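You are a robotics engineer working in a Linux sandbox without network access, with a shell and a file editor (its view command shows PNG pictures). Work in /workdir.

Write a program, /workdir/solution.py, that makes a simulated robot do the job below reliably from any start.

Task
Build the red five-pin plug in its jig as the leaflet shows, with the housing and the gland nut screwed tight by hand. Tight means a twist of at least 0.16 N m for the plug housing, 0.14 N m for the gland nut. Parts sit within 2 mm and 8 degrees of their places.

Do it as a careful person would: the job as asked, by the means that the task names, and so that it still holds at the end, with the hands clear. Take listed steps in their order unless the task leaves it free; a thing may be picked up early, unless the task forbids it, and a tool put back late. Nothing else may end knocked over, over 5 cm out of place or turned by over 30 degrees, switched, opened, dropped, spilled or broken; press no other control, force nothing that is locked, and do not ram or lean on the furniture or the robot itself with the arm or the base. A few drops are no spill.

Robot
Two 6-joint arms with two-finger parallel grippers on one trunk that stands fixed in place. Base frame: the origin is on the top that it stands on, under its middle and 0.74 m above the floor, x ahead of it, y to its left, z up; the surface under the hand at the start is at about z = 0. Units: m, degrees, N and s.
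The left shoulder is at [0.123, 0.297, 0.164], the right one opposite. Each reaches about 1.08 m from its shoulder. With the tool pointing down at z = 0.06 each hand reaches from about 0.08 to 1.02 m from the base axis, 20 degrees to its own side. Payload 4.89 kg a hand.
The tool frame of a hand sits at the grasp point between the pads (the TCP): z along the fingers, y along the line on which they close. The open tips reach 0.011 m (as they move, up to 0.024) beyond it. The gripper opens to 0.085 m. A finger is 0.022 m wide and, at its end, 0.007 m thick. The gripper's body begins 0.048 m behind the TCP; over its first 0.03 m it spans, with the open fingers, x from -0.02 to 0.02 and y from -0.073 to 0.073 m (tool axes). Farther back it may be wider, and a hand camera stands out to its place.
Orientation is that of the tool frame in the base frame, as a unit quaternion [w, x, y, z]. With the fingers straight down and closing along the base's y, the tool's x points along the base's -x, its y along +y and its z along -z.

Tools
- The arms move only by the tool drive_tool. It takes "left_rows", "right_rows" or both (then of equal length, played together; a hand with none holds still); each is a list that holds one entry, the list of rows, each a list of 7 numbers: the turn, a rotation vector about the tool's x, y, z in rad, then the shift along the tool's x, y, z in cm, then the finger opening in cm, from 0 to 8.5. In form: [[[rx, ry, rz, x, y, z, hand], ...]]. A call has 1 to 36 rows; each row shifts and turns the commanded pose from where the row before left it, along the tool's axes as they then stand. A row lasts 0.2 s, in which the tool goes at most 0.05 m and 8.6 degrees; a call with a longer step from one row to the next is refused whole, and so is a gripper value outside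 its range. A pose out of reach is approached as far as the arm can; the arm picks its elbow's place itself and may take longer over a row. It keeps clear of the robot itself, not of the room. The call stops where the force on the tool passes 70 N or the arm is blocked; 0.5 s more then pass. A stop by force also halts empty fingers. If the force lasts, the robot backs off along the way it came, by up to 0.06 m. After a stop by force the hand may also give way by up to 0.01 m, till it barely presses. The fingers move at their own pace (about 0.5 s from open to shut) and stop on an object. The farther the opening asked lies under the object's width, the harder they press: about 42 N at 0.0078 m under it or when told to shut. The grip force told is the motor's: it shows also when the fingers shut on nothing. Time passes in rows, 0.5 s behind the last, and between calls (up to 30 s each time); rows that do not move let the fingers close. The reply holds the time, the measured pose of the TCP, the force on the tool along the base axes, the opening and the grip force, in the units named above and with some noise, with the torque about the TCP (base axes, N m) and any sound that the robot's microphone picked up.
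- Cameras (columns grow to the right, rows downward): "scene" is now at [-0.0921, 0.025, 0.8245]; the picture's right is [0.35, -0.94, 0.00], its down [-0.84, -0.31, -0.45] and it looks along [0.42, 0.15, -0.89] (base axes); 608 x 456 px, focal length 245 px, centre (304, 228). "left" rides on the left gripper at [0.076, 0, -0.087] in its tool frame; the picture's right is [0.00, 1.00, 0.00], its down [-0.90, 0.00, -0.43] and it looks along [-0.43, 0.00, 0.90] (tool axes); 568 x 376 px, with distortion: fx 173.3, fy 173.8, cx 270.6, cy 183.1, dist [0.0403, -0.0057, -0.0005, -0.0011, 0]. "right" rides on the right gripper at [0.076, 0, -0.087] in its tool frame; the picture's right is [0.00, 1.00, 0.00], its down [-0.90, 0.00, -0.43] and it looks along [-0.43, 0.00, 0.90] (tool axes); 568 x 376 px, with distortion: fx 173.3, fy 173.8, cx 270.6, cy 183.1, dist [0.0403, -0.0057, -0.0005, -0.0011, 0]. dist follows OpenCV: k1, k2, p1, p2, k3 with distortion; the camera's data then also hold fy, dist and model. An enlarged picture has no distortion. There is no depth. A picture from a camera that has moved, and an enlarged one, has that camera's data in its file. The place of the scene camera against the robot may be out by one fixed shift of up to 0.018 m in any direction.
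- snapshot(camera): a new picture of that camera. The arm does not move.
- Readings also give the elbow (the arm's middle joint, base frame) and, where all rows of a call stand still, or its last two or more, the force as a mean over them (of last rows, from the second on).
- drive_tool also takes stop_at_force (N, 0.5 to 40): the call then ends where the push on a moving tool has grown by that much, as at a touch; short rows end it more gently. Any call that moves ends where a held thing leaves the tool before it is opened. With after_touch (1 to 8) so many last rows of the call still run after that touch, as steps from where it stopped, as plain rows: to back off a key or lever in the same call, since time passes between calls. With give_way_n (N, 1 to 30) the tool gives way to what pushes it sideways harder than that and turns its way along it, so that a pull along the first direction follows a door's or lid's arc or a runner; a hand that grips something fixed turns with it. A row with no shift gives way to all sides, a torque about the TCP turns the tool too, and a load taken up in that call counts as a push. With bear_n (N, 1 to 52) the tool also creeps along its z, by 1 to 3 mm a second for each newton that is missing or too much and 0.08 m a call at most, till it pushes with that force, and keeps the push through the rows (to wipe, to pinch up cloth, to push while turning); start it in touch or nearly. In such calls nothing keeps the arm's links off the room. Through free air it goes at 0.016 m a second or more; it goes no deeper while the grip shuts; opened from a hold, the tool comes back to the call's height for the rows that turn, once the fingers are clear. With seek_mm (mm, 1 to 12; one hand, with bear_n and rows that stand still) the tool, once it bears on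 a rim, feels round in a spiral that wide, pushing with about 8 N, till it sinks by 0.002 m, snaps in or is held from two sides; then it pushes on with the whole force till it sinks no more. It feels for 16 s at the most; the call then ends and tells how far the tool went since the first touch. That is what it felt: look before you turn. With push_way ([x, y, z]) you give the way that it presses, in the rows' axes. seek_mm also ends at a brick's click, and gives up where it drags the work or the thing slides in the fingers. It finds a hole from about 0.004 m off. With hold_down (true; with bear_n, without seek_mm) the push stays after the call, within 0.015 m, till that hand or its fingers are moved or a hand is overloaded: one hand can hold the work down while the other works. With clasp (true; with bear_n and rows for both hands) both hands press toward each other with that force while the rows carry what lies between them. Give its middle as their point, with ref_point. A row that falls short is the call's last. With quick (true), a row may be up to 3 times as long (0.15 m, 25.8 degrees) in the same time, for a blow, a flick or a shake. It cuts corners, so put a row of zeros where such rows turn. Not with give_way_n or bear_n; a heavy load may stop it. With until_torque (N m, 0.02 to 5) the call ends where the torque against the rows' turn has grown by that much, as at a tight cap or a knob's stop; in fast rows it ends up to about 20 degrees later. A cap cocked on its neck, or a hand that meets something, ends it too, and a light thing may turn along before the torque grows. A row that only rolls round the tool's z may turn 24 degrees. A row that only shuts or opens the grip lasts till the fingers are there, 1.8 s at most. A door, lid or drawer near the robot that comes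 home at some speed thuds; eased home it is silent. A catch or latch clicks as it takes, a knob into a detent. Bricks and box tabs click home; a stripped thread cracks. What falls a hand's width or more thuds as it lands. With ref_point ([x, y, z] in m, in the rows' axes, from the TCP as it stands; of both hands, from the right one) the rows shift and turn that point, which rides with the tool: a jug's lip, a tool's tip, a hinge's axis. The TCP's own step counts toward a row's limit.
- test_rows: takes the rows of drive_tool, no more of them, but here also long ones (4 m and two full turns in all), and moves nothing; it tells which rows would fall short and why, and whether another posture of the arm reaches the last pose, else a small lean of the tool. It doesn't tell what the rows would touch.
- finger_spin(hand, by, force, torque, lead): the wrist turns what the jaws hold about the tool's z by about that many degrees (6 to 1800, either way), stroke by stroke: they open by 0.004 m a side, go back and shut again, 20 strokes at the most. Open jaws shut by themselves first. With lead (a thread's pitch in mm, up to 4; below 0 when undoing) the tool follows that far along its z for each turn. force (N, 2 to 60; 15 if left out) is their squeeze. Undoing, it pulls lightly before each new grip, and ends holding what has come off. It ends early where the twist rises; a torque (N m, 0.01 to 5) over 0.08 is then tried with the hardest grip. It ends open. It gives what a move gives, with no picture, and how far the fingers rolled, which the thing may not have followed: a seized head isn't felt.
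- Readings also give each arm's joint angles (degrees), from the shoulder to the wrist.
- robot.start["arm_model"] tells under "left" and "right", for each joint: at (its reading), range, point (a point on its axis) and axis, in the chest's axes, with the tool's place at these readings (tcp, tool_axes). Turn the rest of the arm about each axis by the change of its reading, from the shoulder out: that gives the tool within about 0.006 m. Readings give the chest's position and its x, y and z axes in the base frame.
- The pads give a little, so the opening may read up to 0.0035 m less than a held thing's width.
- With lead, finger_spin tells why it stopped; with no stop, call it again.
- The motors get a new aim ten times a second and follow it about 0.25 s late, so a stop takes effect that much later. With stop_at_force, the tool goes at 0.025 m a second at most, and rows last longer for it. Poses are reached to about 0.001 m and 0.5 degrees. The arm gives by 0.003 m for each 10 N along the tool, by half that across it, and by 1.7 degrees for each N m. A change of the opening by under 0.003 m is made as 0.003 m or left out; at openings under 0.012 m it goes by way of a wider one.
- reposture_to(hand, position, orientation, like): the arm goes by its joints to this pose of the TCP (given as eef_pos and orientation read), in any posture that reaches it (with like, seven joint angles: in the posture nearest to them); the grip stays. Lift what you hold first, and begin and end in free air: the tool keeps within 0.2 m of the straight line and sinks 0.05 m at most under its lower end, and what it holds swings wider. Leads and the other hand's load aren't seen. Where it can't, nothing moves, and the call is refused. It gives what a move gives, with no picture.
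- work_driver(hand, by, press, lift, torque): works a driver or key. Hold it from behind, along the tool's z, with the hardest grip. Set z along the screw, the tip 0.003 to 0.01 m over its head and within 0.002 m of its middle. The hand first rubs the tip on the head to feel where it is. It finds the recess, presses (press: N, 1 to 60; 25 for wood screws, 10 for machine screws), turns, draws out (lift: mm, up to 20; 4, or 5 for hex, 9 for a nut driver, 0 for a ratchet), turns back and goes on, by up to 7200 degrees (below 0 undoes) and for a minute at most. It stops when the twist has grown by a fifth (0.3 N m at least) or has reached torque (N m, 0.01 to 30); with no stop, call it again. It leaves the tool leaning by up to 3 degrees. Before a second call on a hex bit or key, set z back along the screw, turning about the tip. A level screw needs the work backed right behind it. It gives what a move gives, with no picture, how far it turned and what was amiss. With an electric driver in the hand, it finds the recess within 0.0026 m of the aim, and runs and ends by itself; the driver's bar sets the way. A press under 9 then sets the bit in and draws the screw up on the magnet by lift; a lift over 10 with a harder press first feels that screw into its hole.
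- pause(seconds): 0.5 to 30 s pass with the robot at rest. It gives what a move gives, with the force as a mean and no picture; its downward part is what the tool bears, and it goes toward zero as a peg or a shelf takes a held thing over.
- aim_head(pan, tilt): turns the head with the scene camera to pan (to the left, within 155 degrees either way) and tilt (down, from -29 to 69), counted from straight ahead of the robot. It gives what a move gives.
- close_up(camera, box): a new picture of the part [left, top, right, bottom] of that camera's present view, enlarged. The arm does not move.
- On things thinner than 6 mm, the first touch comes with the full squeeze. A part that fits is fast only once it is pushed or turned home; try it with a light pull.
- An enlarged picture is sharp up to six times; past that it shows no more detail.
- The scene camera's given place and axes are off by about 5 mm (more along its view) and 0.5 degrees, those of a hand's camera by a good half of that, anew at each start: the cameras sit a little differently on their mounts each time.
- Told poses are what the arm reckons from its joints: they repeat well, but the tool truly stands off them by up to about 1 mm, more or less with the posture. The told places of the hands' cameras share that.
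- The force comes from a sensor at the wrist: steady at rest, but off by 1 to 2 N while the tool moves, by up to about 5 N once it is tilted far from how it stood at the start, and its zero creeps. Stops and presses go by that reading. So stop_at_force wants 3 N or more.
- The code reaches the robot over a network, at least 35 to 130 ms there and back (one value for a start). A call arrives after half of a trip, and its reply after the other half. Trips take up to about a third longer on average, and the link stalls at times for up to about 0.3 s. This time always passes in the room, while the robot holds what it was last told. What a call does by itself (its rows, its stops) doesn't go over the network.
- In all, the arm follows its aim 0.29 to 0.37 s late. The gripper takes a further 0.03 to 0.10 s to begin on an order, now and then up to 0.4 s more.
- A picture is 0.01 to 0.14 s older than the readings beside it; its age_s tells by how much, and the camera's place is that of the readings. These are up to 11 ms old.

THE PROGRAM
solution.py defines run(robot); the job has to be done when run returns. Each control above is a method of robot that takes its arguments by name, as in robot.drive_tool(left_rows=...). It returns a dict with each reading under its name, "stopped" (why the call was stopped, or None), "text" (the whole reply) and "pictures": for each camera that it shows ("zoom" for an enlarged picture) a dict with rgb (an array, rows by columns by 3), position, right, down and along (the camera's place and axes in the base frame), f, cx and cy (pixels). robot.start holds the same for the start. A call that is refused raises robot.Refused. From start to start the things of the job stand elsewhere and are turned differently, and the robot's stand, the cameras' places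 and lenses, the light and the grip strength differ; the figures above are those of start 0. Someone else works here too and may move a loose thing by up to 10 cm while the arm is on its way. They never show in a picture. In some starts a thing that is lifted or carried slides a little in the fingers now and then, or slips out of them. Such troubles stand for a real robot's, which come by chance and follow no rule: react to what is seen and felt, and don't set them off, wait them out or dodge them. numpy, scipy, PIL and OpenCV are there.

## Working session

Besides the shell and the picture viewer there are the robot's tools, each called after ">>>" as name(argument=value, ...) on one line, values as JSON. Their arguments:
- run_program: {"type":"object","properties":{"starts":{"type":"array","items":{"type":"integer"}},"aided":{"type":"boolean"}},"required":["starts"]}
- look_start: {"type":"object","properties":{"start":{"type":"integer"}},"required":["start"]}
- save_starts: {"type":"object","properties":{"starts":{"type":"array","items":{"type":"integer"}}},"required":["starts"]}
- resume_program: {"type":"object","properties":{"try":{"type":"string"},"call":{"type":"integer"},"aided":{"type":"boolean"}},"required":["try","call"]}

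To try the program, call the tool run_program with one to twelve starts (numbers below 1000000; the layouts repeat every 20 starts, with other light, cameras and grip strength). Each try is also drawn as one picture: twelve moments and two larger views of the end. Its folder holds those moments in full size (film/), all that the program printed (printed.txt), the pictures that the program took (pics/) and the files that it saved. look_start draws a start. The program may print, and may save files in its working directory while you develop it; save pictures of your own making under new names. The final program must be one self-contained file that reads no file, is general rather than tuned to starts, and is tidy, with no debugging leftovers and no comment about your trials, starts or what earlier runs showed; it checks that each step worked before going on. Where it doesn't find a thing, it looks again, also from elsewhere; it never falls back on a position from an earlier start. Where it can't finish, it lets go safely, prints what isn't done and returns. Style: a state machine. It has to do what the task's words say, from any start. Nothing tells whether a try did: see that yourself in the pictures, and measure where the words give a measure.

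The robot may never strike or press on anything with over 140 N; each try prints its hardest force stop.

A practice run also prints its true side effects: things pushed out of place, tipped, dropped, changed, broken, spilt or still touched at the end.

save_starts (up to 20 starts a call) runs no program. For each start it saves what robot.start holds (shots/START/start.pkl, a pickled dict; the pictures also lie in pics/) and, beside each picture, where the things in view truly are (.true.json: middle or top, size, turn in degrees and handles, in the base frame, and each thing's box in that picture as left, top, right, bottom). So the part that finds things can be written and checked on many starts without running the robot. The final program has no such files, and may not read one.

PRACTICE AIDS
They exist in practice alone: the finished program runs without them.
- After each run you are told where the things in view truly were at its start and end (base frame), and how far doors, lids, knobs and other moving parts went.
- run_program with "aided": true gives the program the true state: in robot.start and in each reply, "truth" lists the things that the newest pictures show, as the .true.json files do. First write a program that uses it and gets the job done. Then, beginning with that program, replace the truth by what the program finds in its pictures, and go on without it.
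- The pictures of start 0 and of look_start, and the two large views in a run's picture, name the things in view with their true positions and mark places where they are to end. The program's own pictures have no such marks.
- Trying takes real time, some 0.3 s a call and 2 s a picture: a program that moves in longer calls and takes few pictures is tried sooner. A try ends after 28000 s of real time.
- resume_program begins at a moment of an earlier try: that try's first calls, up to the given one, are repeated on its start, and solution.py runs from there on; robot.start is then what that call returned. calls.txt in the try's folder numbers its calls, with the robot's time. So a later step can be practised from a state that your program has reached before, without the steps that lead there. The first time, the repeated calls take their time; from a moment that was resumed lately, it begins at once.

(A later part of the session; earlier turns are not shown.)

View /workdir/v.png

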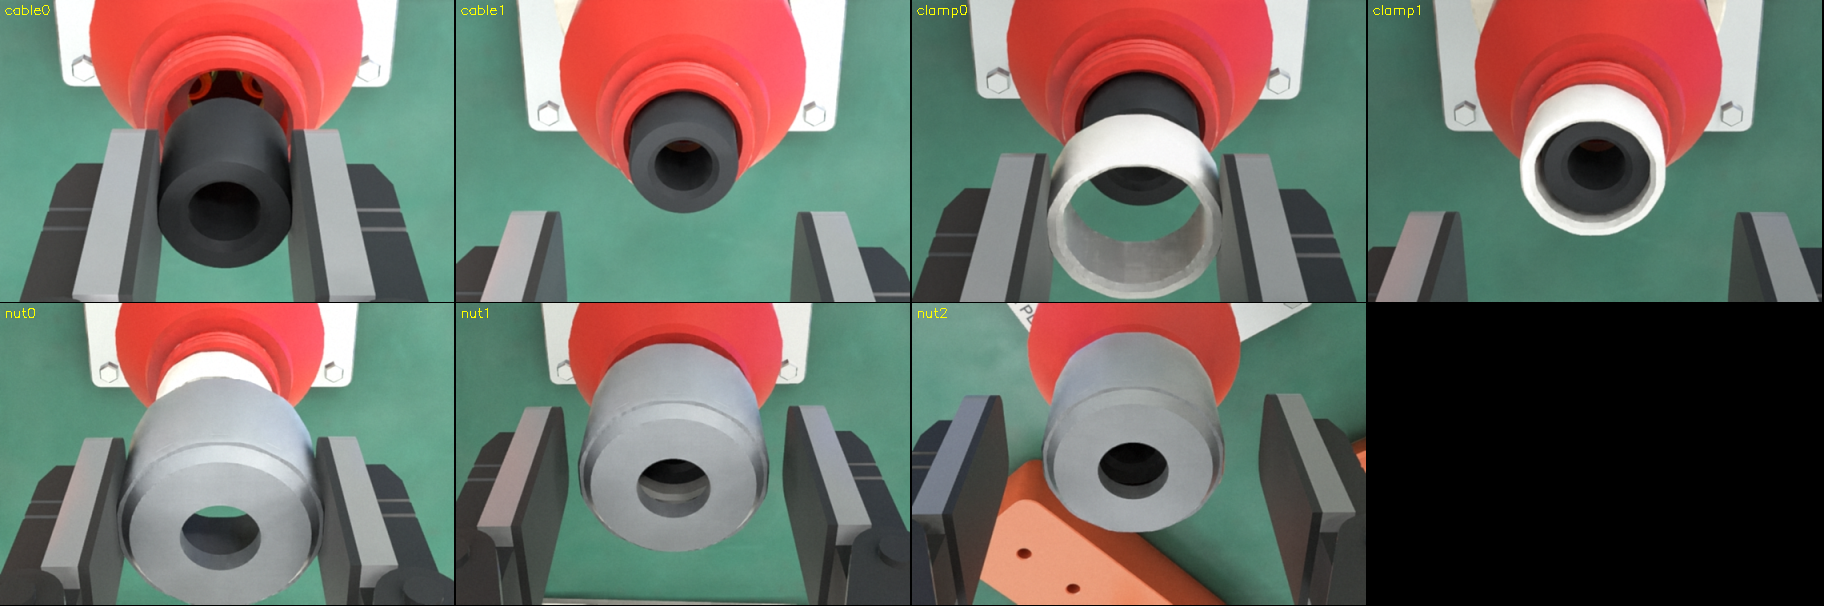

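```bash
cd /workdir; ls; ls dev runs; cat dev/lib0.py; cat dev/vis0.py; cat dev/cal1.py
```

```text
dev
layouts.txt
pics
runs
sheet.py
sheet0.png
sheet12.png
sheet18.png
sheet6.png
shots
solution.py
start0
v.png
v2.png
dev:
cal1.py
e1.py
e10.py
e11.py
e2.py
e3.py
e4.py
e5.py
e6.py
e7.py
e8.py
e9.py
lib0.py
prof.py
tile.py
top.py
vis0.py

runs:
002_start2
003_start2
004_start2
005_start2
006_start2
007_start2
008_start2
009_start2
010_start2
011_start2
012_start2
013_start2
import numpy as np, cv2, pickle, time, os
from scipy.spatial.transform import Rotation as Rot
np.set_printoptions(precision=4,suppress=True,linewidth=150)
DOWN=np.array([[-1.,0,0],[0,1,0],[0,0,-1]])
def Rz(d): return Rot.from_euler('z',d,degrees=True).as_matrix()
def Ry(d): return Rot.from_euler('y',d,degrees=True).as_matrix()
def Rx(d): return Rot.from_euler('x',d,degrees=True).as_matrix()
def down(yaw=0,pitch=0): return Rz(yaw)@Ry(pitch)@DOWN
def q2R(q): return Rot.from_quat([q[1],q[2],q[3],q[0]]).as_matrix()
class B:
    def __init__(s,robot):
        s.robot=robot; s.last=robot.start; s.gap={h:min(.085,robot.start[h+'_finger_gap']) for h in('left','right')}; s.n=0; s.cmd={h:s.pose(h) for h in('left','right')}
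    def pose(s,h): return np.array(s.last[h+'_eef_pos']),q2R(s.last[h+'_orientation'])
    def rows(s,h,p,R,gap=None,step=.04,turn=8,n=None):
        p0,R0=s.cmd[h]
        if R is None: R=R0
        if gap is not None: s.gap[h]=gap
        rv=Rot.from_matrix(R0.T@R).as_rotvec(); d=np.asarray(p)-p0
        if n is None: n=max(1,int(np.ceil(max(np.linalg.norm(d)/step,np.degrees(np.linalg.norm(rv))/turn))))
        out=[];Rc=R0;pc=p0
        for i in range(1,n+1):
            t=np.round(Rc.T@(p0+d*i/n-pc),4); w=np.round(Rot.from_matrix(Rc.T@R0@Rot.from_rotvec(rv*i/n).as_matrix()).as_rotvec(),3)
            out.append([*map(float,w),*map(float,t*100),float(s.gap[h]*100)]); pc=pc+Rc@t; Rc=Rc@Rot.from_rotvec(w).as_matrix()
        s.cmd[h]=(pc,Rc)
        return out
    def grip(s,h,gap,n=1):
        s.gap[h]=gap; r=s.drive(h,s.still(h,n)); print('grip',h,gap,r[h+'_finger_gap'],r[h+'_gripper_force'],r[h+'_wrist_force'],r['stopped']); return r
    def drive(s,h,rows,**k):
        for i in range(0,len(rows),36):
            s.last=s.robot.drive_tool(**{h+'_rows':[rows[i:i+36]]},**k)
        return s.last
    def still(s,h,n): return [[0,0,0,0,0,0,float(s.gap[h]*100)] for _ in range(n)]
    def move(s,h,p,R=None,gap=None,step=.04,turn=8,n=None,still=0,**k):
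        r=s.drive(h,s.rows(h,p,R,gap,step,turn,n)+s.still(h,still),**k)
        q,Q=s.pose(h)
        if r['stopped'] or np.abs(q-p).max()>.0015 or Rot.from_matrix(Q@s.cmd[h][1].T).magnitude()>.015: s.cmd[h]=(q,Q); print('REBASE')
        if r['stopped'] or k: print('move',h,np.array(p),'err',np.round((q-p)*1000,1),None if R is None else np.degrees(Rot.from_matrix(Q@R.T).as_rotvec()).round(1),'F',r[h+'_wrist_force'],'gap',r[h+'_finger_gap'],str(r['stopped'])[:40],[l for l in r['text'].split('\n') if 'sound' in l or 'heard' in l or 'microph' in l])
        return r
    def save(s,name,pic,h=None):
        pic=dict(pic)
        if h in('left','right'): pic['tcp'],pic['R']=s.pose(h)
        pickle.dump(pic,open(name+'.pkl','wb')); cv2.imwrite(name+'.png',pic['rgb'][:,:,::-1])
    def snap(s,cam,name=None):
        r=s.robot.snapshot(camera=cam); pic=r['pictures'][cam]
        if name: s.save(name,pic,cam)
        return pic
    def zoom(s,cam,pt,size,name=None):
        if cam=='scene': c=s.robot.start['pictures']['scene']; C=c['position'];A=np.array([c['right'],c['down'],c['along']])
        else:
            c=dict(f=173.3,cx=270.6,cy=183.1,rgb=np.zeros((376,568))); p,R=s.pose(cam); C=p+R@[.076,0,-.087]; A=np.array([[0,1,0],[-.903,0,-.43],[-.43,0,.903]])@R.T
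        v=A@(np.array(pt)-C); u=c['f']*v[:2]/v[2]+[c['cx'],c['cy']]
        H,W=c['rgb'].shape[:2]; hh=max(H/12,c['f']*size/v[2]/2); hw=hh*W/H
        r=s.robot.close_up(camera=cam,box=[int(round(x)) for x in (u[0]-hw,u[1]-hh,u[0]+hw,u[1]+hh)]); pic=r['pictures']['zoom']
        if name: s.save(name,pic,cam)
        return pic

def reach(g): return .011+np.sqrt(.0575**2-(g/2-.0057)**2)-.044
def truth(r,name): return [t for t in r['truth'] if t['name']==name]

def tz(r,n): return [(t['centre'],t['yaw'],t['tilt'],t['foot_top_z']) for t in r.get('truth',[]) if t['name']==n]

def extra(r): return [l for l in r['text'].split('\n') if not l.startswith(('left_','right_','chest','head pan','time_s','left joints','right joints'))]
import numpy as np, cv2, pickle
from scipy.spatial.transform import Rotation as Rot
from scipy.optimize import least_squares
np.set_printoptions(precision=3,suppress=True,linewidth=150)
a=np.radians(25.46); M=np.array([[0,1,0],[-np.cos(a),0,-np.sin(a)],[-np.sin(a),0,np.cos(a)]])
def rv(w): return Rot.from_rotvec(w).as_matrix()
class View:
    def __init__(s,f,src='tcp'):
        p=pickle.load(open(f,'rb')); s.p=p; s.rgb=p['rgb']; s.f=p['f']; s.c=np.array([p['cx'],p['cy']])
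        s.img=cv2.GaussianBlur(p['rgb'].astype(np.float32),(0,0),.7)
        A=np.array([p['right'],p['down'],p['along']]); s.R=Rot.from_matrix(A.T@M).as_matrix()
        s.t=p['tcp']*1000 if src=='tcp' else p['position']*1000-s.R@[76,0,-86.3]
        s.fix(np.zeros(6))
    def fix(s,x):
        s.A=M@rv(np.radians(x[3:6])).T@s.R.T; s.C=s.t+s.R@(np.array([76,0,-86.3])+x[:3])
    def proj(s,P):
        v=(P-s.C)@s.A.T; return s.f*v[...,:2]/v[...,2:]+s.c-.5
    def onz(s,uv,z):
        d=np.c_[(np.atleast_2d(uv)+.5-s.c)/s.f,np.ones(len(np.atleast_2d(uv)))]@s.A
        return s.C+d*((z-s.C[2])/d[:,2])[:,None]
    def edge(s,P,T,w):
        u=s.proj(P); t=s.proj(P+.01*T)-u; t/=np.linalg.norm(t,axis=1)[:,None]; n=np.c_[t[:,1],-t[:,0]]
        k=np.arange(-w-1,w+1.01,.5); pr=0
        for o in(-1,0,1):
            g=(u[:,None]+k[None,:,None]*n[:,None]+o*t[:,None]).astype(np.float32)
            pr=pr+cv2.remap(s.img,g[...,0],g[...,1],cv2.INTER_CUBIC)/3
        G=np.linalg.norm(pr[:,2:]-pr[:,:-2],axis=2); k=k[1:-1]
        j=np.argmax(G[:,1:-1],1)+1; i=np.arange(len(u)); a,b,c=G[i,j-1],G[i,j],G[i,j+1]
        ok=(b>=a)&(b>=c)&(b>3)&(u>w+3).all(1)&(u<np.array(s.rgb.shape[1::-1])-w-3).all(1)
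        d=k[j]+.25*(a-c)/np.minimum(a-2*b+c,-1e-6)
        return u+d[:,None]*n,n,b,ok
    def rect(s,c,z,half,px=.1):
        g=np.arange(-half,half,px); X,Y=np.meshgrid(c[0]-g,c[1]-g,indexing='ij')
        u=s.proj(np.dstack([X,Y,X*0+z])).astype(np.float32)
        return cv2.remap(s.rgb,u[...,0],u[...,1],cv2.INTER_CUBIC)
def circ(c,r,z,th): return np.c_[c[0]+r*np.cos(th),c[1]+r*np.sin(th),0*th+z],np.c_[-np.sin(th),np.cos(th),0*th]
def draw(v,Ps,sc=2):
    im=cv2.resize(v.rgb,None,fx=sc,fy=sc,interpolation=cv2.INTER_CUBIC)
    for P in Ps:
        for u in (v.proj(P)+.5)*sc-.5: cv2.circle(im,(int(u[0]*16),int(u[1]*16)),10,(255,0,255),-1,cv2.LINE_AA,4)
    return im[:,:,::-1]
from vis0 import *
import sys
# rough: ring top centroid by colour, to initialise
for h in ('left','right'):
  for src in ('tcp','cam'):
    V=[View(f'../runs/004_start2/cal_{h}{k}.pkl',src) for k in range(10)]
    obs=[]
    for v in V:
        f=cv2.GaussianBlur(v.rgb.astype(np.float32),(0,0),1.5); y=(f[...,0]+f[...,1])/2-f[...,2]
        m=((y>16)&(f[...,0]>150)).astype(np.uint8); m=cv2.morphologyEx(m,cv2.MORPH_OPEN,np.ones((5,5)))
        n,l,st,_=cv2.connectedComponentsWithStats(m); m=l==1+np.argmax(st[1:,4])
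        yy,xx=np.nonzero(m); obs.append(np.c_[xx,yy][::40])
    def res(x):
        r=[]
        for v,o in zip(V,obs):
            v.fix(x[:6]); P=v.onz(o,x[8]); r.append(np.hypot(*(P[:,:2]-x[6:8]).T)-x[9])
        return np.r_[np.concatenate(r),x[:3]*.5,x[3:6]*5]
    x=least_squares(res,np.r_[np.zeros(6),300,0,22,33]).x
    x=np.r_[x[:9],x[9]-4.7,x[9]+4.7]
    for w in (12,8,5,3,2,2):
        O=[]
        for v in V:
            v.fix(x[:6]); th=np.radians(np.arange(-168,169,3.)); o=[]
            for q in (0,1):
                P,T=circ(x[6:8],x[9+q],x[8],th); d=v.C-P; face=(d[:,0]*np.cos(th)+d[:,1]*np.sin(th))*(1 if q else -1)
                u,n,b,ok=v.edge(P,T,w); ok&=True; o.append((th[ok],u[ok],n[ok]))
            O.append(o)
        def res(x,sp=False):
            r=[]
            for v,o in zip(V,O):
                v.fix(x[:6]); r.append(np.concatenate([((v.proj(circ(x[6:8],x[9+q],x[8],th)[0])-u)*n).sum(1) for q,(th,u,n) in enumerate(o)]))
            return r if sp else np.r_[np.concatenate(r),x[:3]*.3,x[3:6]*3]
        x=least_squares(res,x,loss='soft_l1',f_scale=.5).x
    print(h,src,x,[np.median(abs(r)).round(2).item() for r in res(x,True)])
    if src=='tcp':
        th=np.radians(np.arange(-168,169,3.))
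        cv2.imwrite(f'/tmp/{h}.png',np.hstack([draw(V[k],[circ(x[6:8],x[9+q],x[8],th)[0] for q in(0,1)])[:,200:900] for k in(3,8)]))
cv2.imwrite('../v.png',cv2.imread('/tmp/left.png'))
```

```bash
cd /workdir; cat layouts.txt | head -150; for i in 7 8 9 10 11; do echo "--- e$i"; cat dev/e$i.py; done
```

```text
0 [0.4834, 0.4854, 0.331] [0.5617, -0.0121, 0.3105] [20.2, 63.4] [-0.0921  0.025   0.8245] 245.1 173.3 173.3
     plug shroud [0.316, 0.352, 0.031] -99.0 [0.056, 0.06, 0.053]
     pin retainer [0.373, -0.035, 0.01] -78.0 [0.045, 0.045, 0.012]
     gasket [0.234, 0.367, 0.007] -99.0 [0.057, 0.057, 0.006]
     cable seal [0.386, -0.099, 0.013] -78.0 [0.021, 0.021, 0.018]
     clamp ring [0.397, -0.149, 0.01] -78.0 [0.027, 0.027, 0.012]
     plug housing [0.329, 0.436, 0.036] -99.0 [0.057, 0.057, 0.063]
     gland nut [0.248, 0.453, 0.017] -99.0 [0.037, 0.037, 0.025]
     five-pin plug leaflet [0.588, 0.102, 0.133] -94.0 [0.42, 0.193, 0.265]
     gland tray [0.384, -0.089, 0.007] -78.0 [0.21, 0.1, 0.014]
     housing tray [0.282, 0.401, 0.007] -99.0 [0.2, 0.2, 0.014]
1 [0.552, 0.0994, 0.2703] [0.4782, -0.423, 0.3223] [-1.6, 63.0] [-0.0871 -0.0021  0.8249] 306.2 173.3 173.3
     plug shroud [0.397, 0.157, 0.031] -103.0 [0.056, 0.06, 0.053]
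     pin retainer [0.449, -0.138, 0.01] -100.0 [0.045, 0.045, 0.012]
     gasket [0.317, 0.177, 0.007] -103.0 [0.057, 0.057, 0.006]
     cable seal [0.438, -0.202, 0.013] -100.0 [0.021, 0.021, 0.018]
     clamp ring [0.429, -0.253, 0.01] -100.0 [0.027, 0.027, 0.012]
     thick earth pin [0.203, -0.205, 0.038] -122.0 [0.011, 0.011, 0.067]
     plug housing [0.416, 0.24, 0.036] -103.0 [0.057, 0.057, 0.063]
     gland nut [0.337, 0.261, 0.017] -103.0 [0.037, 0.037, 0.025]
     five-pin plug leaflet [0.622, -0.002, 0.133] -90.0 [0.42, 0.193, 0.265]
     scorched tier [0.38, -0.54, 0.021] -90.0 [0.054, 0.054, 0.041]
     housing tray [0.367, 0.208, 0.007] -103.0 [0.2, 0.2, 0.014]
     socket tier [0.38, -0.64, 0.021] -90.0 [0.054, 0.054, 0.041]
     tower lid [0.275, -0.54, 0.007] -90.0 [0.054, 0.054, 0.013]
     gland tray [0.44, -0.192, 0.007] -100.0 [0.21, 0.1, 0.014]
     charger tier [0.275, -0.64, 0.015] -90.0 [0.054, 0.054, 0.029]
     tower leaflet [0.614, -0.78, 0.133] -90.0 [0.42, 0.193, 0.265]
2 [0.6296, 0.0336, 0.2794] [0.6529, -0.428, 0.3047] [6.2, 63.9] [-0.0889  0.0077  0.8239] 304.1 173.3 173.3
     plug shroud [0.292, 0.161, 0.031] -63.0 [0.056, 0.06, 0.053]
     pin retainer [0.358, -0.177, 0.01] -92.0 [0.045, 0.045, 0.012]
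     gasket [0.218, 0.124, 0.007] -63.0 [0.057, 0.057, 0.006]
     cable seal [0.355, -0.242, 0.013] -92.0 [0.021, 0.021, 0.018]
     clamp ring [0.354, -0.294, 0.01] -92.0 [0.027, 0.027, 0.012]
     thick earth pin [0.202, -0.145, 0.038] -78.0 [0.011, 0.011, 0.067]
     plug housing [0.253, 0.236, 0.036] -63.0 [0.057, 0.057, 0.063]
     gland nut [0.178, 0.202, 0.017] -63.0 [0.037, 0.037, 0.025]
     five-pin plug leaflet [0.579, -0.029, 0.133] -92.0 [0.42, 0.193, 0.265]
     tower leaflet [0.614, -0.78, 0.133] -90.0 [0.42, 0.193, 0.265]
3 [0.5143, 0.2243, 0.308] [0.529, -0.1869, 0.3413] [19.9, 66.7] [-0.097   0.0228  0.8204] 266.9 173.3 173.3
     plug shroud [0.315, 0.295, 0.031] -77.0 [0.056, 0.06, 0.053]
     pin retainer [0.316, -0.045, 0.01] -88.0 [0.045, 0.045, 0.012]
     gasket [0.235, 0.276, 0.007] -77.0 [0.057, 0.057, 0.006]
     cable seal [0.319, -0.11, 0.013] -88.0 [0.021, 0.021, 0.018]
     clamp ring [0.321, -0.162, 0.01] -88.0 [0.027, 0.027, 0.012]
     plug housing [0.295, 0.377, 0.036] -77.0 [0.057, 0.057, 0.063]
     gland nut [0.214, 0.361, 0.017] -77.0 [0.037, 0.037, 0.025]
     five-pin plug leaflet [0.512, 0.086, 0.133] -91.0 [0.42, 0.193, 0.265]
     housing tray [0.266, 0.327, 0.007] -77.0 [0.2, 0.2, 0.014]
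     gland tray [0.318, -0.1, 0.007] -88.0 [0.21, 0.1, 0.014]
4 [0.4968, 0.2615, 0.2798] [0.5263, -0.1948, 0.2547] [0.6, 68.5] [-9.590e-02  6.000e-04  8.184e-01] 235.3 173.3 173.3
     plug shroud [0.286, 0.244, 0.031] -120.0 [0.056, 0.06, 0.053]
     pin retainer [0.285, -0.085, 0.01] -122.0 [0.045, 0.045, 0.012]
     gasket [0.214, 0.286, 0.007] -120.0 [0.057, 0.057, 0.006]
     clamp ring [0.223, -0.184, 0.01] -122.0 [0.027, 0.027, 0.012]
     plug housing [0.327, 0.318, 0.036] -120.0 [0.057, 0.057, 0.063]
     gland nut [0.258, 0.362, 0.017] -120.0 [0.037, 0.037, 0.025]
     five-pin plug leaflet [0.532, 0.161, 0.133] -93.0 [0.42, 0.193, 0.265]
     housing tray [0.272, 0.302, 0.007] -120.0 [0.2, 0.2, 0.014]
     gland tray [0.256, -0.132, 0.007] -122.0 [0.21, 0.1, 0.014]
     scorched tier [0.33, -0.44, 0.021] -90.0 [0.054, 0.054, 0.041]
5 [0.5746, 0.4564, 0.2757] [0.5521, -0.0992, 0.295] [26.3, 57.2] [-0.087   0.0361  0.8327] 266.8 173.3 173.3
     plug shroud [0.332, 0.246, 0.031] -113.0 [0.056, 0.06, 0.053]
     pin retainer [0.323, -0.095, 0.01] -73.0 [0.045, 0.045, 0.012]
     gasket [0.256, 0.279, 0.007] -113.0 [0.057, 0.057, 0.006]
     cable seal [0.342, -0.157, 0.013] -73.0 [0.021, 0.021, 0.018]
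     clamp ring [0.358, -0.207, 0.01] -73.0 [0.027, 0.027, 0.012]
     plug housing [0.364, 0.324, 0.036] -113.0 [0.057, 0.057, 0.063]
     gland nut [0.29, 0.359, 0.017] -113.0 [0.037, 0.037, 0.025]
     five-pin plug leaflet [0.573, 0.142, 0.133] -91.0 [0.42, 0.193, 0.265]
     gland tray [0.339, -0.148, 0.007] -73.0 [0.21, 0.1, 0.014]
     housing tray [0.311, 0.301, 0.007] -113.0 [0.2, 0.2, 0.014]
6 [0.5596, 0.0438, 0.3222] [0.554, -0.4133, 0.2647] [-2.8, 64.6] [-0.0897 -0.0035  0.8229] 310.9 173.3 173.3
     plug shroud [0.3, 0.163, 0.031] -93.0 [0.056, 0.06, 0.053]
     pin retainer [0.385, -0.144, 0.01] -91.0 [0.045, 0.045, 0.012]
     gasket [0.218, 0.168, 0.007] -93.0 [0.057, 0.057, 0.006]
     cable seal [0.384, -0.209, 0.013] -91.0 [0.021, 0.021, 0.018]
     clamp ring [0.384, -0.261, 0.01] -91.0 [0.027, 0.027, 0.012]
     thick earth pin [0.213, -0.187, 0.038] -108.0 [0.011, 0.011, 0.067]
     plug housing [0.304, 0.248, 0.036] -93.0 [0.057, 0.057, 0.063]
     gland nut [0.222, 0.255, 0.017] -93.0 [0.037, 0.037, 0.025]
     five-pin plug leaflet [0.593, -0.033, 0.133] -94.0 [0.42, 0.193, 0.265]
     scorched tier [0.38, -0.54, 0.021] -90.0 [0.054, 0.054, 0.041]
     socket tier [0.38, -0.64, 0.021] -90.0 [0.054, 0.054, 0.041]
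     gland tray [0.384, -0.199, 0.007] -91.0 [0.21, 0.1, 0.014]
     tower leaflet [0.614, -0.78, 0.133] -90.0 [0.42, 0.193, 0.265]
7 [0.5523, 0.0953, 0.2838] [0.5038, -0.4648, 0.3286] [1.8, 66.3] [-0.0924  0.0021  0.8209] 316.2 173.3 173.3
     plug shroud [0.278, 0.161, 0.031] -75.0 [0.056, 0.06, 0.053]
     pin retainer [0.369, -0.129, 0.01] -92.0 [0.045, 0.045, 0.012]
     gasket [0.198, 0.14, 0.007] -75.0 [0.057, 0.057, 0.006]
     cable seal [0.367, -0.194, 0.013] -92.0 [0.021, 0.021, 0.018]
     clamp ring [0.365, -0.246, 0.01] -92.0 [0.027, 0.027, 0.012]
     thick earth pin [0.168, -0.147, 0.038] -75.0 [0.011, 0.011, 0.067]
     plug housing [0.255, 0.243, 0.036] -75.0 [0.057, 0.057, 0.063]
     gland nut [0.175, 0.224, 0.017] -75.0 [0.037, 0.037, 0.025]
     five-pin plug leaflet [0.572, 0.051, 0.133] -94.0 [0.42, 0.193, 0.265]
     scorched tier [0.38, -0.54, 0.021] -90.0 [0.054, 0.054, 0.041]
     socket tier [0.38, -0.64, 0.021] -90.0 [0.054, 0.054, 0.041]
     tower lid [0.275, -0.54, 0.007] -90.0 [0.054, 0.054, 0.013]
     tower leaflet [0.614, -0.78, 0.133] -90.0 [0.42, 0.193, 0.265]
     charger tier [0.275, -0.64, 0.015] -90.0 [0.054, 0.054, 0.029]
     gland tray [0.367, -0.184, 0.007] -92.0 [0.21, 0.1, 0.014]
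     housing tray [0.227, 0.192, 0.007] -75.0 [0.2, 0.2, 0.014]
8 [0.5357, 0.1685, 0.2502] [0.5516, -0.3073, 0.2601] [-2.6, 66.7] [-0.093  -0.003   0.8204] 259.4 173.3 173.3
     plug shroud [0.331, 0.216, 0.031] -62.0 [0.056, 0.06, 0.053]
     pin retainer [0.283, -0.194, 0.01] -74.0 [0.045, 0.045, 0.012]
     gasket [0.257, 0.178, 0.007] -62.0 [0.057, 0.057, 0.006]
     cable seal [0.301, -0.256, 0.013] -74.0 [0.021, 0.021, 0.018]
     clamp ring [0.315, -0.306, 0.01] -74.0 [0.027, 0.027, 0.012]
     plug housing [0.29, 0.291, 0.036] -62.0 [0.057, 0.057, 0.063]
     gland nut [0.216, 0.255, 0.017] -62.0 [0.037, 0.037, 0.025]
     five-pin plug leaflet [0.602, 0.079, 0.133] -92.0 [0.42, 0.193, 0.265]
     housing tray [0.274, 0.235, 0.007] -62.0 [0.2, 0.2, 0.014]
     gland tray [0.298, -0.247, 0.007] -74.0 [0.21, 0.1, 0.014]
     scorched tier [0.38, -0.54, 0.021] -90.0 [0.054, 0.054, 0.041]
     socket tier [0.38, -0.64, 0.021] -90.0 [0.054, 0.054, 0.041]
9 [0.4749, 0.0045, 0.3005] [0.6278, -0.4615, 0.2573] [10.8, 60.3] [-0.0844  0.0145  0.8285] 276.3 173.3 173.3
     plug shroud [0.318, 0.169, 0.031] -117.0 [0.056, 0.06, 0.053]
     pin retainer [0.338, -0.13, 0.01] -78.0 [0.045, 0.045, 0.012]
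     gasket [0.245, 0.208, 0.007] -117.0 [0.057, 0.057, 0.006]
     cable seal [0.351, -0.194, 0.013] -78.0 [0.021, 0.021, 0.018]
     clamp ring [0.362, -0.245, 0.01] -78.0 [0.027, 0.027, 0.012]
     thick earth pin [0.213, -0.196, 0.038] -84.0 [0.011, 0.011, 0.067]
     plug housing [0.357, 0.245, 0.036] -117.0 [0.057, 0.057, 0.063]
     gland nut [0.285, 0.286, 0.017] -117.0 [0.037, 0.037, 0.025]
     five-pin plug leaflet [0.59, 0.021, 0.133] -83.0 [0.42, 0.193, 0.265]
     scorched tier [0.38, -0.54, 0.021] -90.0 [0.054, 0.054, 0.041]
     tower leaflet [0.614, -0.78, 0.133] -90.0 [0.42, 0.193, 0.265]
     gland tray [0.349, -0.184, 0.007] -78.0 [0.21, 0.1, 0.014]
     housing tray [0.302, 0.226, 0.007] -117.0 [0.2, 0.2, 0.014]
     pin holder [0.213, -0.196, 0.014] -84.0 [0.164, 0.052, 0.028]
10 [0.6499, 0.0813, 0.2718] [0.4516, -0.4031, 0.3146] [0.2, 62.5] [-8.630e-02  3.000e-04  8.257e-01] 290.0 173.3 173.3
     plug shroud [0.282, 0.185, 0.031] -108.0 [0.056, 0.06, 0.053]
     pin retainer [0.391, -0.164, 0.01] -99.0 [0.045, 0.045, 0.012]
     gasket [0.204, 0.212, 0.007] -108.0 [0.057, 0.057, 0.006]
     cable seal [0.382, -0.228, 0.013] -99.0 [0.021, 0.021, 0.018]
     clamp ring [0.374, -0.28, 0.01] -99.0 [0.027, 0.027, 0.012]
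     plug housing [0.308, 0.266, 0.036] -108.0 [0.057, 0.057, 0.063]
     gland nut [0.231, 0.295, 0.017] -108.0 [0.037, 0.037, 0.025]
     five-pin plug leaflet [0.574, 0.076, 0.133] -93.0 [0.42, 0.193, 0.265]
     scorched tier [0.38, -0.54, 0.021] -90.0 [0.054, 0.054, 0.041]
     gland tray [0.383, -0.218, 0.007] -99.0 [0.21, 0.1, 0.014]
     tower lid [0.275, -0.54, 0.007] -90.0 [0.054, 0.054, 0.013]
     socket tier [0.38, -0.64, 0.021] -90.0 [0.054, 0.054, 0.041]
     charger tier [0.275, -0.64, 0.015] -90.0 [0.054, 0.054, 0.029]
11 [0.6398, 0.1002, 0.2534] [0.6379, -0.4665, 0.2739] [9.6, 63.7] [-0.0891  0.012   0.8241] 269.1 173.3 173.3
     plug shroud [0.245, 0.161, 0.031] -67.0 [0.056, 0.06, 0.053]
     pin retainer [0.322, -0.137, 0.01] -96.0 [0.045, 0.045, 0.012]
     gasket [0.169, 0.129, 0.007] -67.0 [0.057, 0.057, 0.006]
     cable seal [0.315, -0.202, 0.013] -96.0 [0.021, 0.021, 0.018]
--- e7
def run(robot):
    b=B(robot)
    for h in('left','right'):
        p,R=b.pose(h); r=b.move(h,[p[0],p[1],.38],down())
    b.move('left',[.3,.3,.3],down()); b.move('right',[.3,-.3,.3],down())
    J=np.array([.300,0])
    h='left'; xy=[.2937,.1616]; yaw=27.5; z=.032+reach(.056)
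    b.move(h,[*xy,.12],down(yaw),gap=.072); b.move(h,[*xy,z],down(yaw),step=.02,still=1); b.grip(h,0)
    b.move(h,[*xy,z+.04],down(yaw),step=.02); b.move(h,[*J,z+.04],down(0),step=.02); b.move(h,[*J,z+.026],down(0),still=2)
    b.zoom(h,[*J,.05],.1,'s0')
    b.move(h,[*J,z],down(0),step=.002,stop_at_force=8); print('shroud foot',b.pose(h)[0][2]-z+.004)
    b.grip(h,.072); b.move(h,[*J,.12],down(0)); r=robot.snapshot(camera=h); print(tz(r,'plug shroud'))
    b.zoom(h,[*J,.05],.1,'s1')
    # gasket by its wall
    G=np.array([.218,.124]); rw=.0252; z=.0068+reach(.006)
    b.move(h,[G[0],G[1]+rw,.12],down(0),gap=.02); b.move(h,[G[0],G[1]+rw,z],down(0),step=.02,still=2); b.zoom(h,[*G,.007],.08,'g0')
    b.grip(h,0); b.zoom(h,[*G,.007],.08,'g1')
    b.move(h,[G[0],G[1]+rw,z+.08],down(0),step=.02,still=1); b.zoom(h,[*G,.087],.08,'g2')
    b.move(h,[J[0],J[1]+rw,z+.08],down(0),step=.02,still=1)
    b.move(h,[J[0],J[1]+rw,z+.065],down(0),step=.02,still=1); b.zoom(h,[*J,.07],.08,'g3'); r=robot.snapshot(camera=h); print(tz(r,'gasket'))
    b.move(h,[J[0],J[1]+rw,z+.05],down(0),step=.001,stop_at_force=4); b.zoom(h,[*J,.065],.08,'g4'); r=robot.snapshot(camera=h); print(tz(r,'gasket'))
    p=b.pose(h)[0]; b.move(h,p+[0,0,.001],down(0))
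    b.grip(h,.014); b.zoom(h,[*J,.065],.08,'g5'); r=robot.snapshot(camera=h); print(tz(r,'gasket'))
    b.move(h,p+[0,0,.03],down(0)); b.zoom(h,[*J,.06],.08,'g6'); r=robot.snapshot(camera=h); print(tz(r,'gasket'))
--- e8
def run(robot):
    b=B(robot)
    J=np.array([.3002,0.0002])
    b.move('left',[.3,.03,.2],down()); b.move('left',[.3,.3,.2],down())
    h='right'
    def see(n,name): print(name,tz(robot.snapshot(camera=h),name))
    pins=[(.202,-.145),(.189,-.086),(.1955,-.1155),(.208,-.174),(.215,-.203)]
    for k,xy in enumerate(pins):
        z=.063+reach(.01); a=np.radians(180+72*k); T=J+.01325*np.array([np.cos(a),np.sin(a)])
        b.move(h,[*xy,.15],down(0),gap=.02); b.move(h,[*xy,z],down(0),step=.02,still=1); b.grip(h,0)
        b.move(h,[*xy,z+.08],down(0),step=.02); b.move(h,[*T,z+.08],down(0),step=.02); b.move(h,[*T,z+.065],down(0),still=2)
        if k<2: b.zoom(h,[*T,.085],.06,'p%d'%k)
        b.move(h,[*T,z+(.0 if k==0 else .0205)],down(0),step=.003,stop_at_force=5); print('head top at',b.pose(h)[0][2]-z+.071,extra(b.last))
        b.grip(h,.02); print(extra(b.last)); b.move(h,[*T,.15],down(0)); see(h,'thin pin' if k else 'thick earth pin')
    b.zoom(h,[*J,.07],.08,'p5')
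    xy=[.3577,-.1767]; z=.008+reach(.045)
    b.move(h,[*xy,.15],down(-2),gap=.06); b.move(h,[*xy,z],down(-2),step=.02,still=1); b.grip(h,0)
    b.move(h,[*xy,z+.095],down(-2),step=.02); b.move(h,[*J,z+.095],down(0),step=.02); b.move(h,[*J,z+.085],down(0),still=2); b.zoom(h,[*J,.09],.07,'r0')
    b.move(h,[*J,z+.055],down(0),step=.002,stop_at_force=5); print('ret foot',b.pose(h)[0][2]-z+.004,extra(b.last))
    b.grip(h,.06); b.move(h,[*J,.15],down(0)); see(h,'pin retainer'); b.zoom(h,[*J,.07],.08,'r1')
    b.move(h,[.3,-.3,.2],down(0))
    h='left'; xy=[.253,.236]; z=.024+reach(.057)
    b.move(h,[*xy,.15],down(0),gap=.072); b.move(h,[*xy,z],down(0),step=.02,still=1); b.grip(h,0)
    b.move(h,[*xy,z+.1],down(0),step=.02); b.move(h,[*J,z+.1],down(0),step=.02); b.move(h,[*J,z+.085],down(0),still=2); b.zoom(h,[*J,.1],.1,'h0')
    b.move(h,[*J,z+.045],down(0),step=.002,stop_at_force=5); print('housing foot',b.pose(h)[0][2]-z+.004,extra(b.last)); see(h,'plug housing'); b.zoom(h,[*J,.08],.1,'h1')
--- e9
def run(robot):
    b=B(robot)
    J=np.array([.3002,0.0002]); h='left'
    def see(name): print(name,tz(robot.snapshot(camera=h),name))
    b.grip(h,.068); see('plug housing')
    p=b.pose(h)[0]; b.move(h,[*J,p[2]],down(0),still=1)
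    for i in range(6):
        r=robot.finger_spin(hand=h,by=270,force=15,torque=.22,lead=3); b.last=r
        print(r['time_s'],b.pose(h)[0],r['left_orientation'],r['left_finger_gap'],r['left_torque'],r['left_wrist_force'],r['stopped'],extra(r),[k for k in r if not k.startswith(('left','right'))]); see('plug housing')
        if 'twist' in r['text']: break
    b.zoom(h,[*J,.08],.1,'h2'); see('gasket')
--- e10
def run(robot):
    b=B(robot)
    J=np.array([.3002,0.0002]); h='left'
    def see(name): return tz(robot.snapshot(camera=h),name)
    p=b.pose(h)[0]; print(b.last['left_joint angles'])
    b.move(h,[*J,p[2]],down(-60),still=1); b.move(h,[*J,p[2]],down(0),still=1)
    print('zero',robot.pause(seconds=1)['left_torque'])
    b.grip(h,0)
    def turn(d):
        r=b.drive(h,[[0,0,np.radians(d),0,0,0,0]]+b.still(h,3)); R=b.pose(h)[1]
        print(d,'yaw %.1f'%np.degrees(np.arctan2(-R[1,0],-R[0,0])),r['left_torque'],r['left_finger_gap'],extra(r),end=' ')
    for i in range(10):
        turn(1.5); print(see('plug housing') if i%3==0 else '')
    for i in range(4):
        turn(5); print(see('plug housing'))
    for i in range(10):
        turn(-2 if i<5 else -8); print(see('plug housing') if i%3==0 else '')
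--- e11
def run(robot):
    b=B(robot)
    J=np.array([.3002,0.0002]); h='left'
    def see(name): print(name,tz(robot.snapshot(camera=h),name))
    p=b.pose(h)[0]
    b.move(h,[*J,.18],None); b.move(h,[*J,.18],down(-60)); b.move(h,[.3,.3,.2],down(0))
    h='right'
    for name,xy,zt,w,g,stop in (('cable seal',[.3553,-.242],.014,.0204,.017,.100),('clamp ring',[.354,-.294],.009,.0265,0,.112)):
        z=zt+reach(w)
        b.move(h,[*xy,.12],down(0),gap=w+.014); b.move(h,[*xy,z],down(0),step=.02,still=1); b.grip(h,g)
        b.move(h,[*xy,z+.15],down(0),step=.02); b.move(h,[*J,z+.15],down(0),step=.02); b.move(h,[*J,z+(.12 if zt>.01 else .132)],down(0),still=2); b.zoom(h,[*J,.13],.05,name[:5]+'0')
        b.move(h,[*J,z+stop-.004],down(0),step=.002,stop_at_force=4); print('foot',b.pose(h)[0][2]-z+.004,extra(b.last)); see(name)
        b.grip(h,w+.014); b.move(h,[*J,.18],down(0)); see(name); b.zoom(h,[*J,.125],.05,name[:5]+'1')
    b.move(h,[.3,-.3,.2],down(0))
    h='left'; xy=[.178,.202]; z=.012+reach(.0365)
    b.move(h,[*xy,.12],down(0),gap=.052); b.move(h,[*xy,z],down(0),step=.02,still=1); b.grip(h,0)
    b.move(h,[*xy,z+.15],down(0),step=.02); b.move(h,[*J,z+.15],down(0),step=.02); b.move(h,[*J,z+.135],down(0),still=2); b.zoom(h,[*J,.14],.06,'nut0')
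    b.move(h,[*J,z+.1],down(0),step=.002,stop_at_force=4); print('foot',b.pose(h)[0][2]-z+.004,extra(b.last)); see('gland nut')
    b.grip(h,.046); see('gland nut'); b.zoom(h,[*J,.13],.06,'nut1')
    p=b.pose(h)[0]; b.move(h,[*J,p[2]],down(0),still=1)
    for i in range(6):
        r=robot.finger_spin(hand=h,by=360,force=15,torque=.22,lead=2); b.last=r
        print(r['time_s'],b.pose(h)[0],r['left_orientation'],r['left_finger_gap'],r['left_torque'],r['left_wrist_force'],r['stopped'],extra(r)); see('gland nut')
        if 'twist' in r['text']: break
    b.zoom(h,[*J,.13],.06,'nut2'); print(robot.snapshot(camera='scene')['truth'])
```

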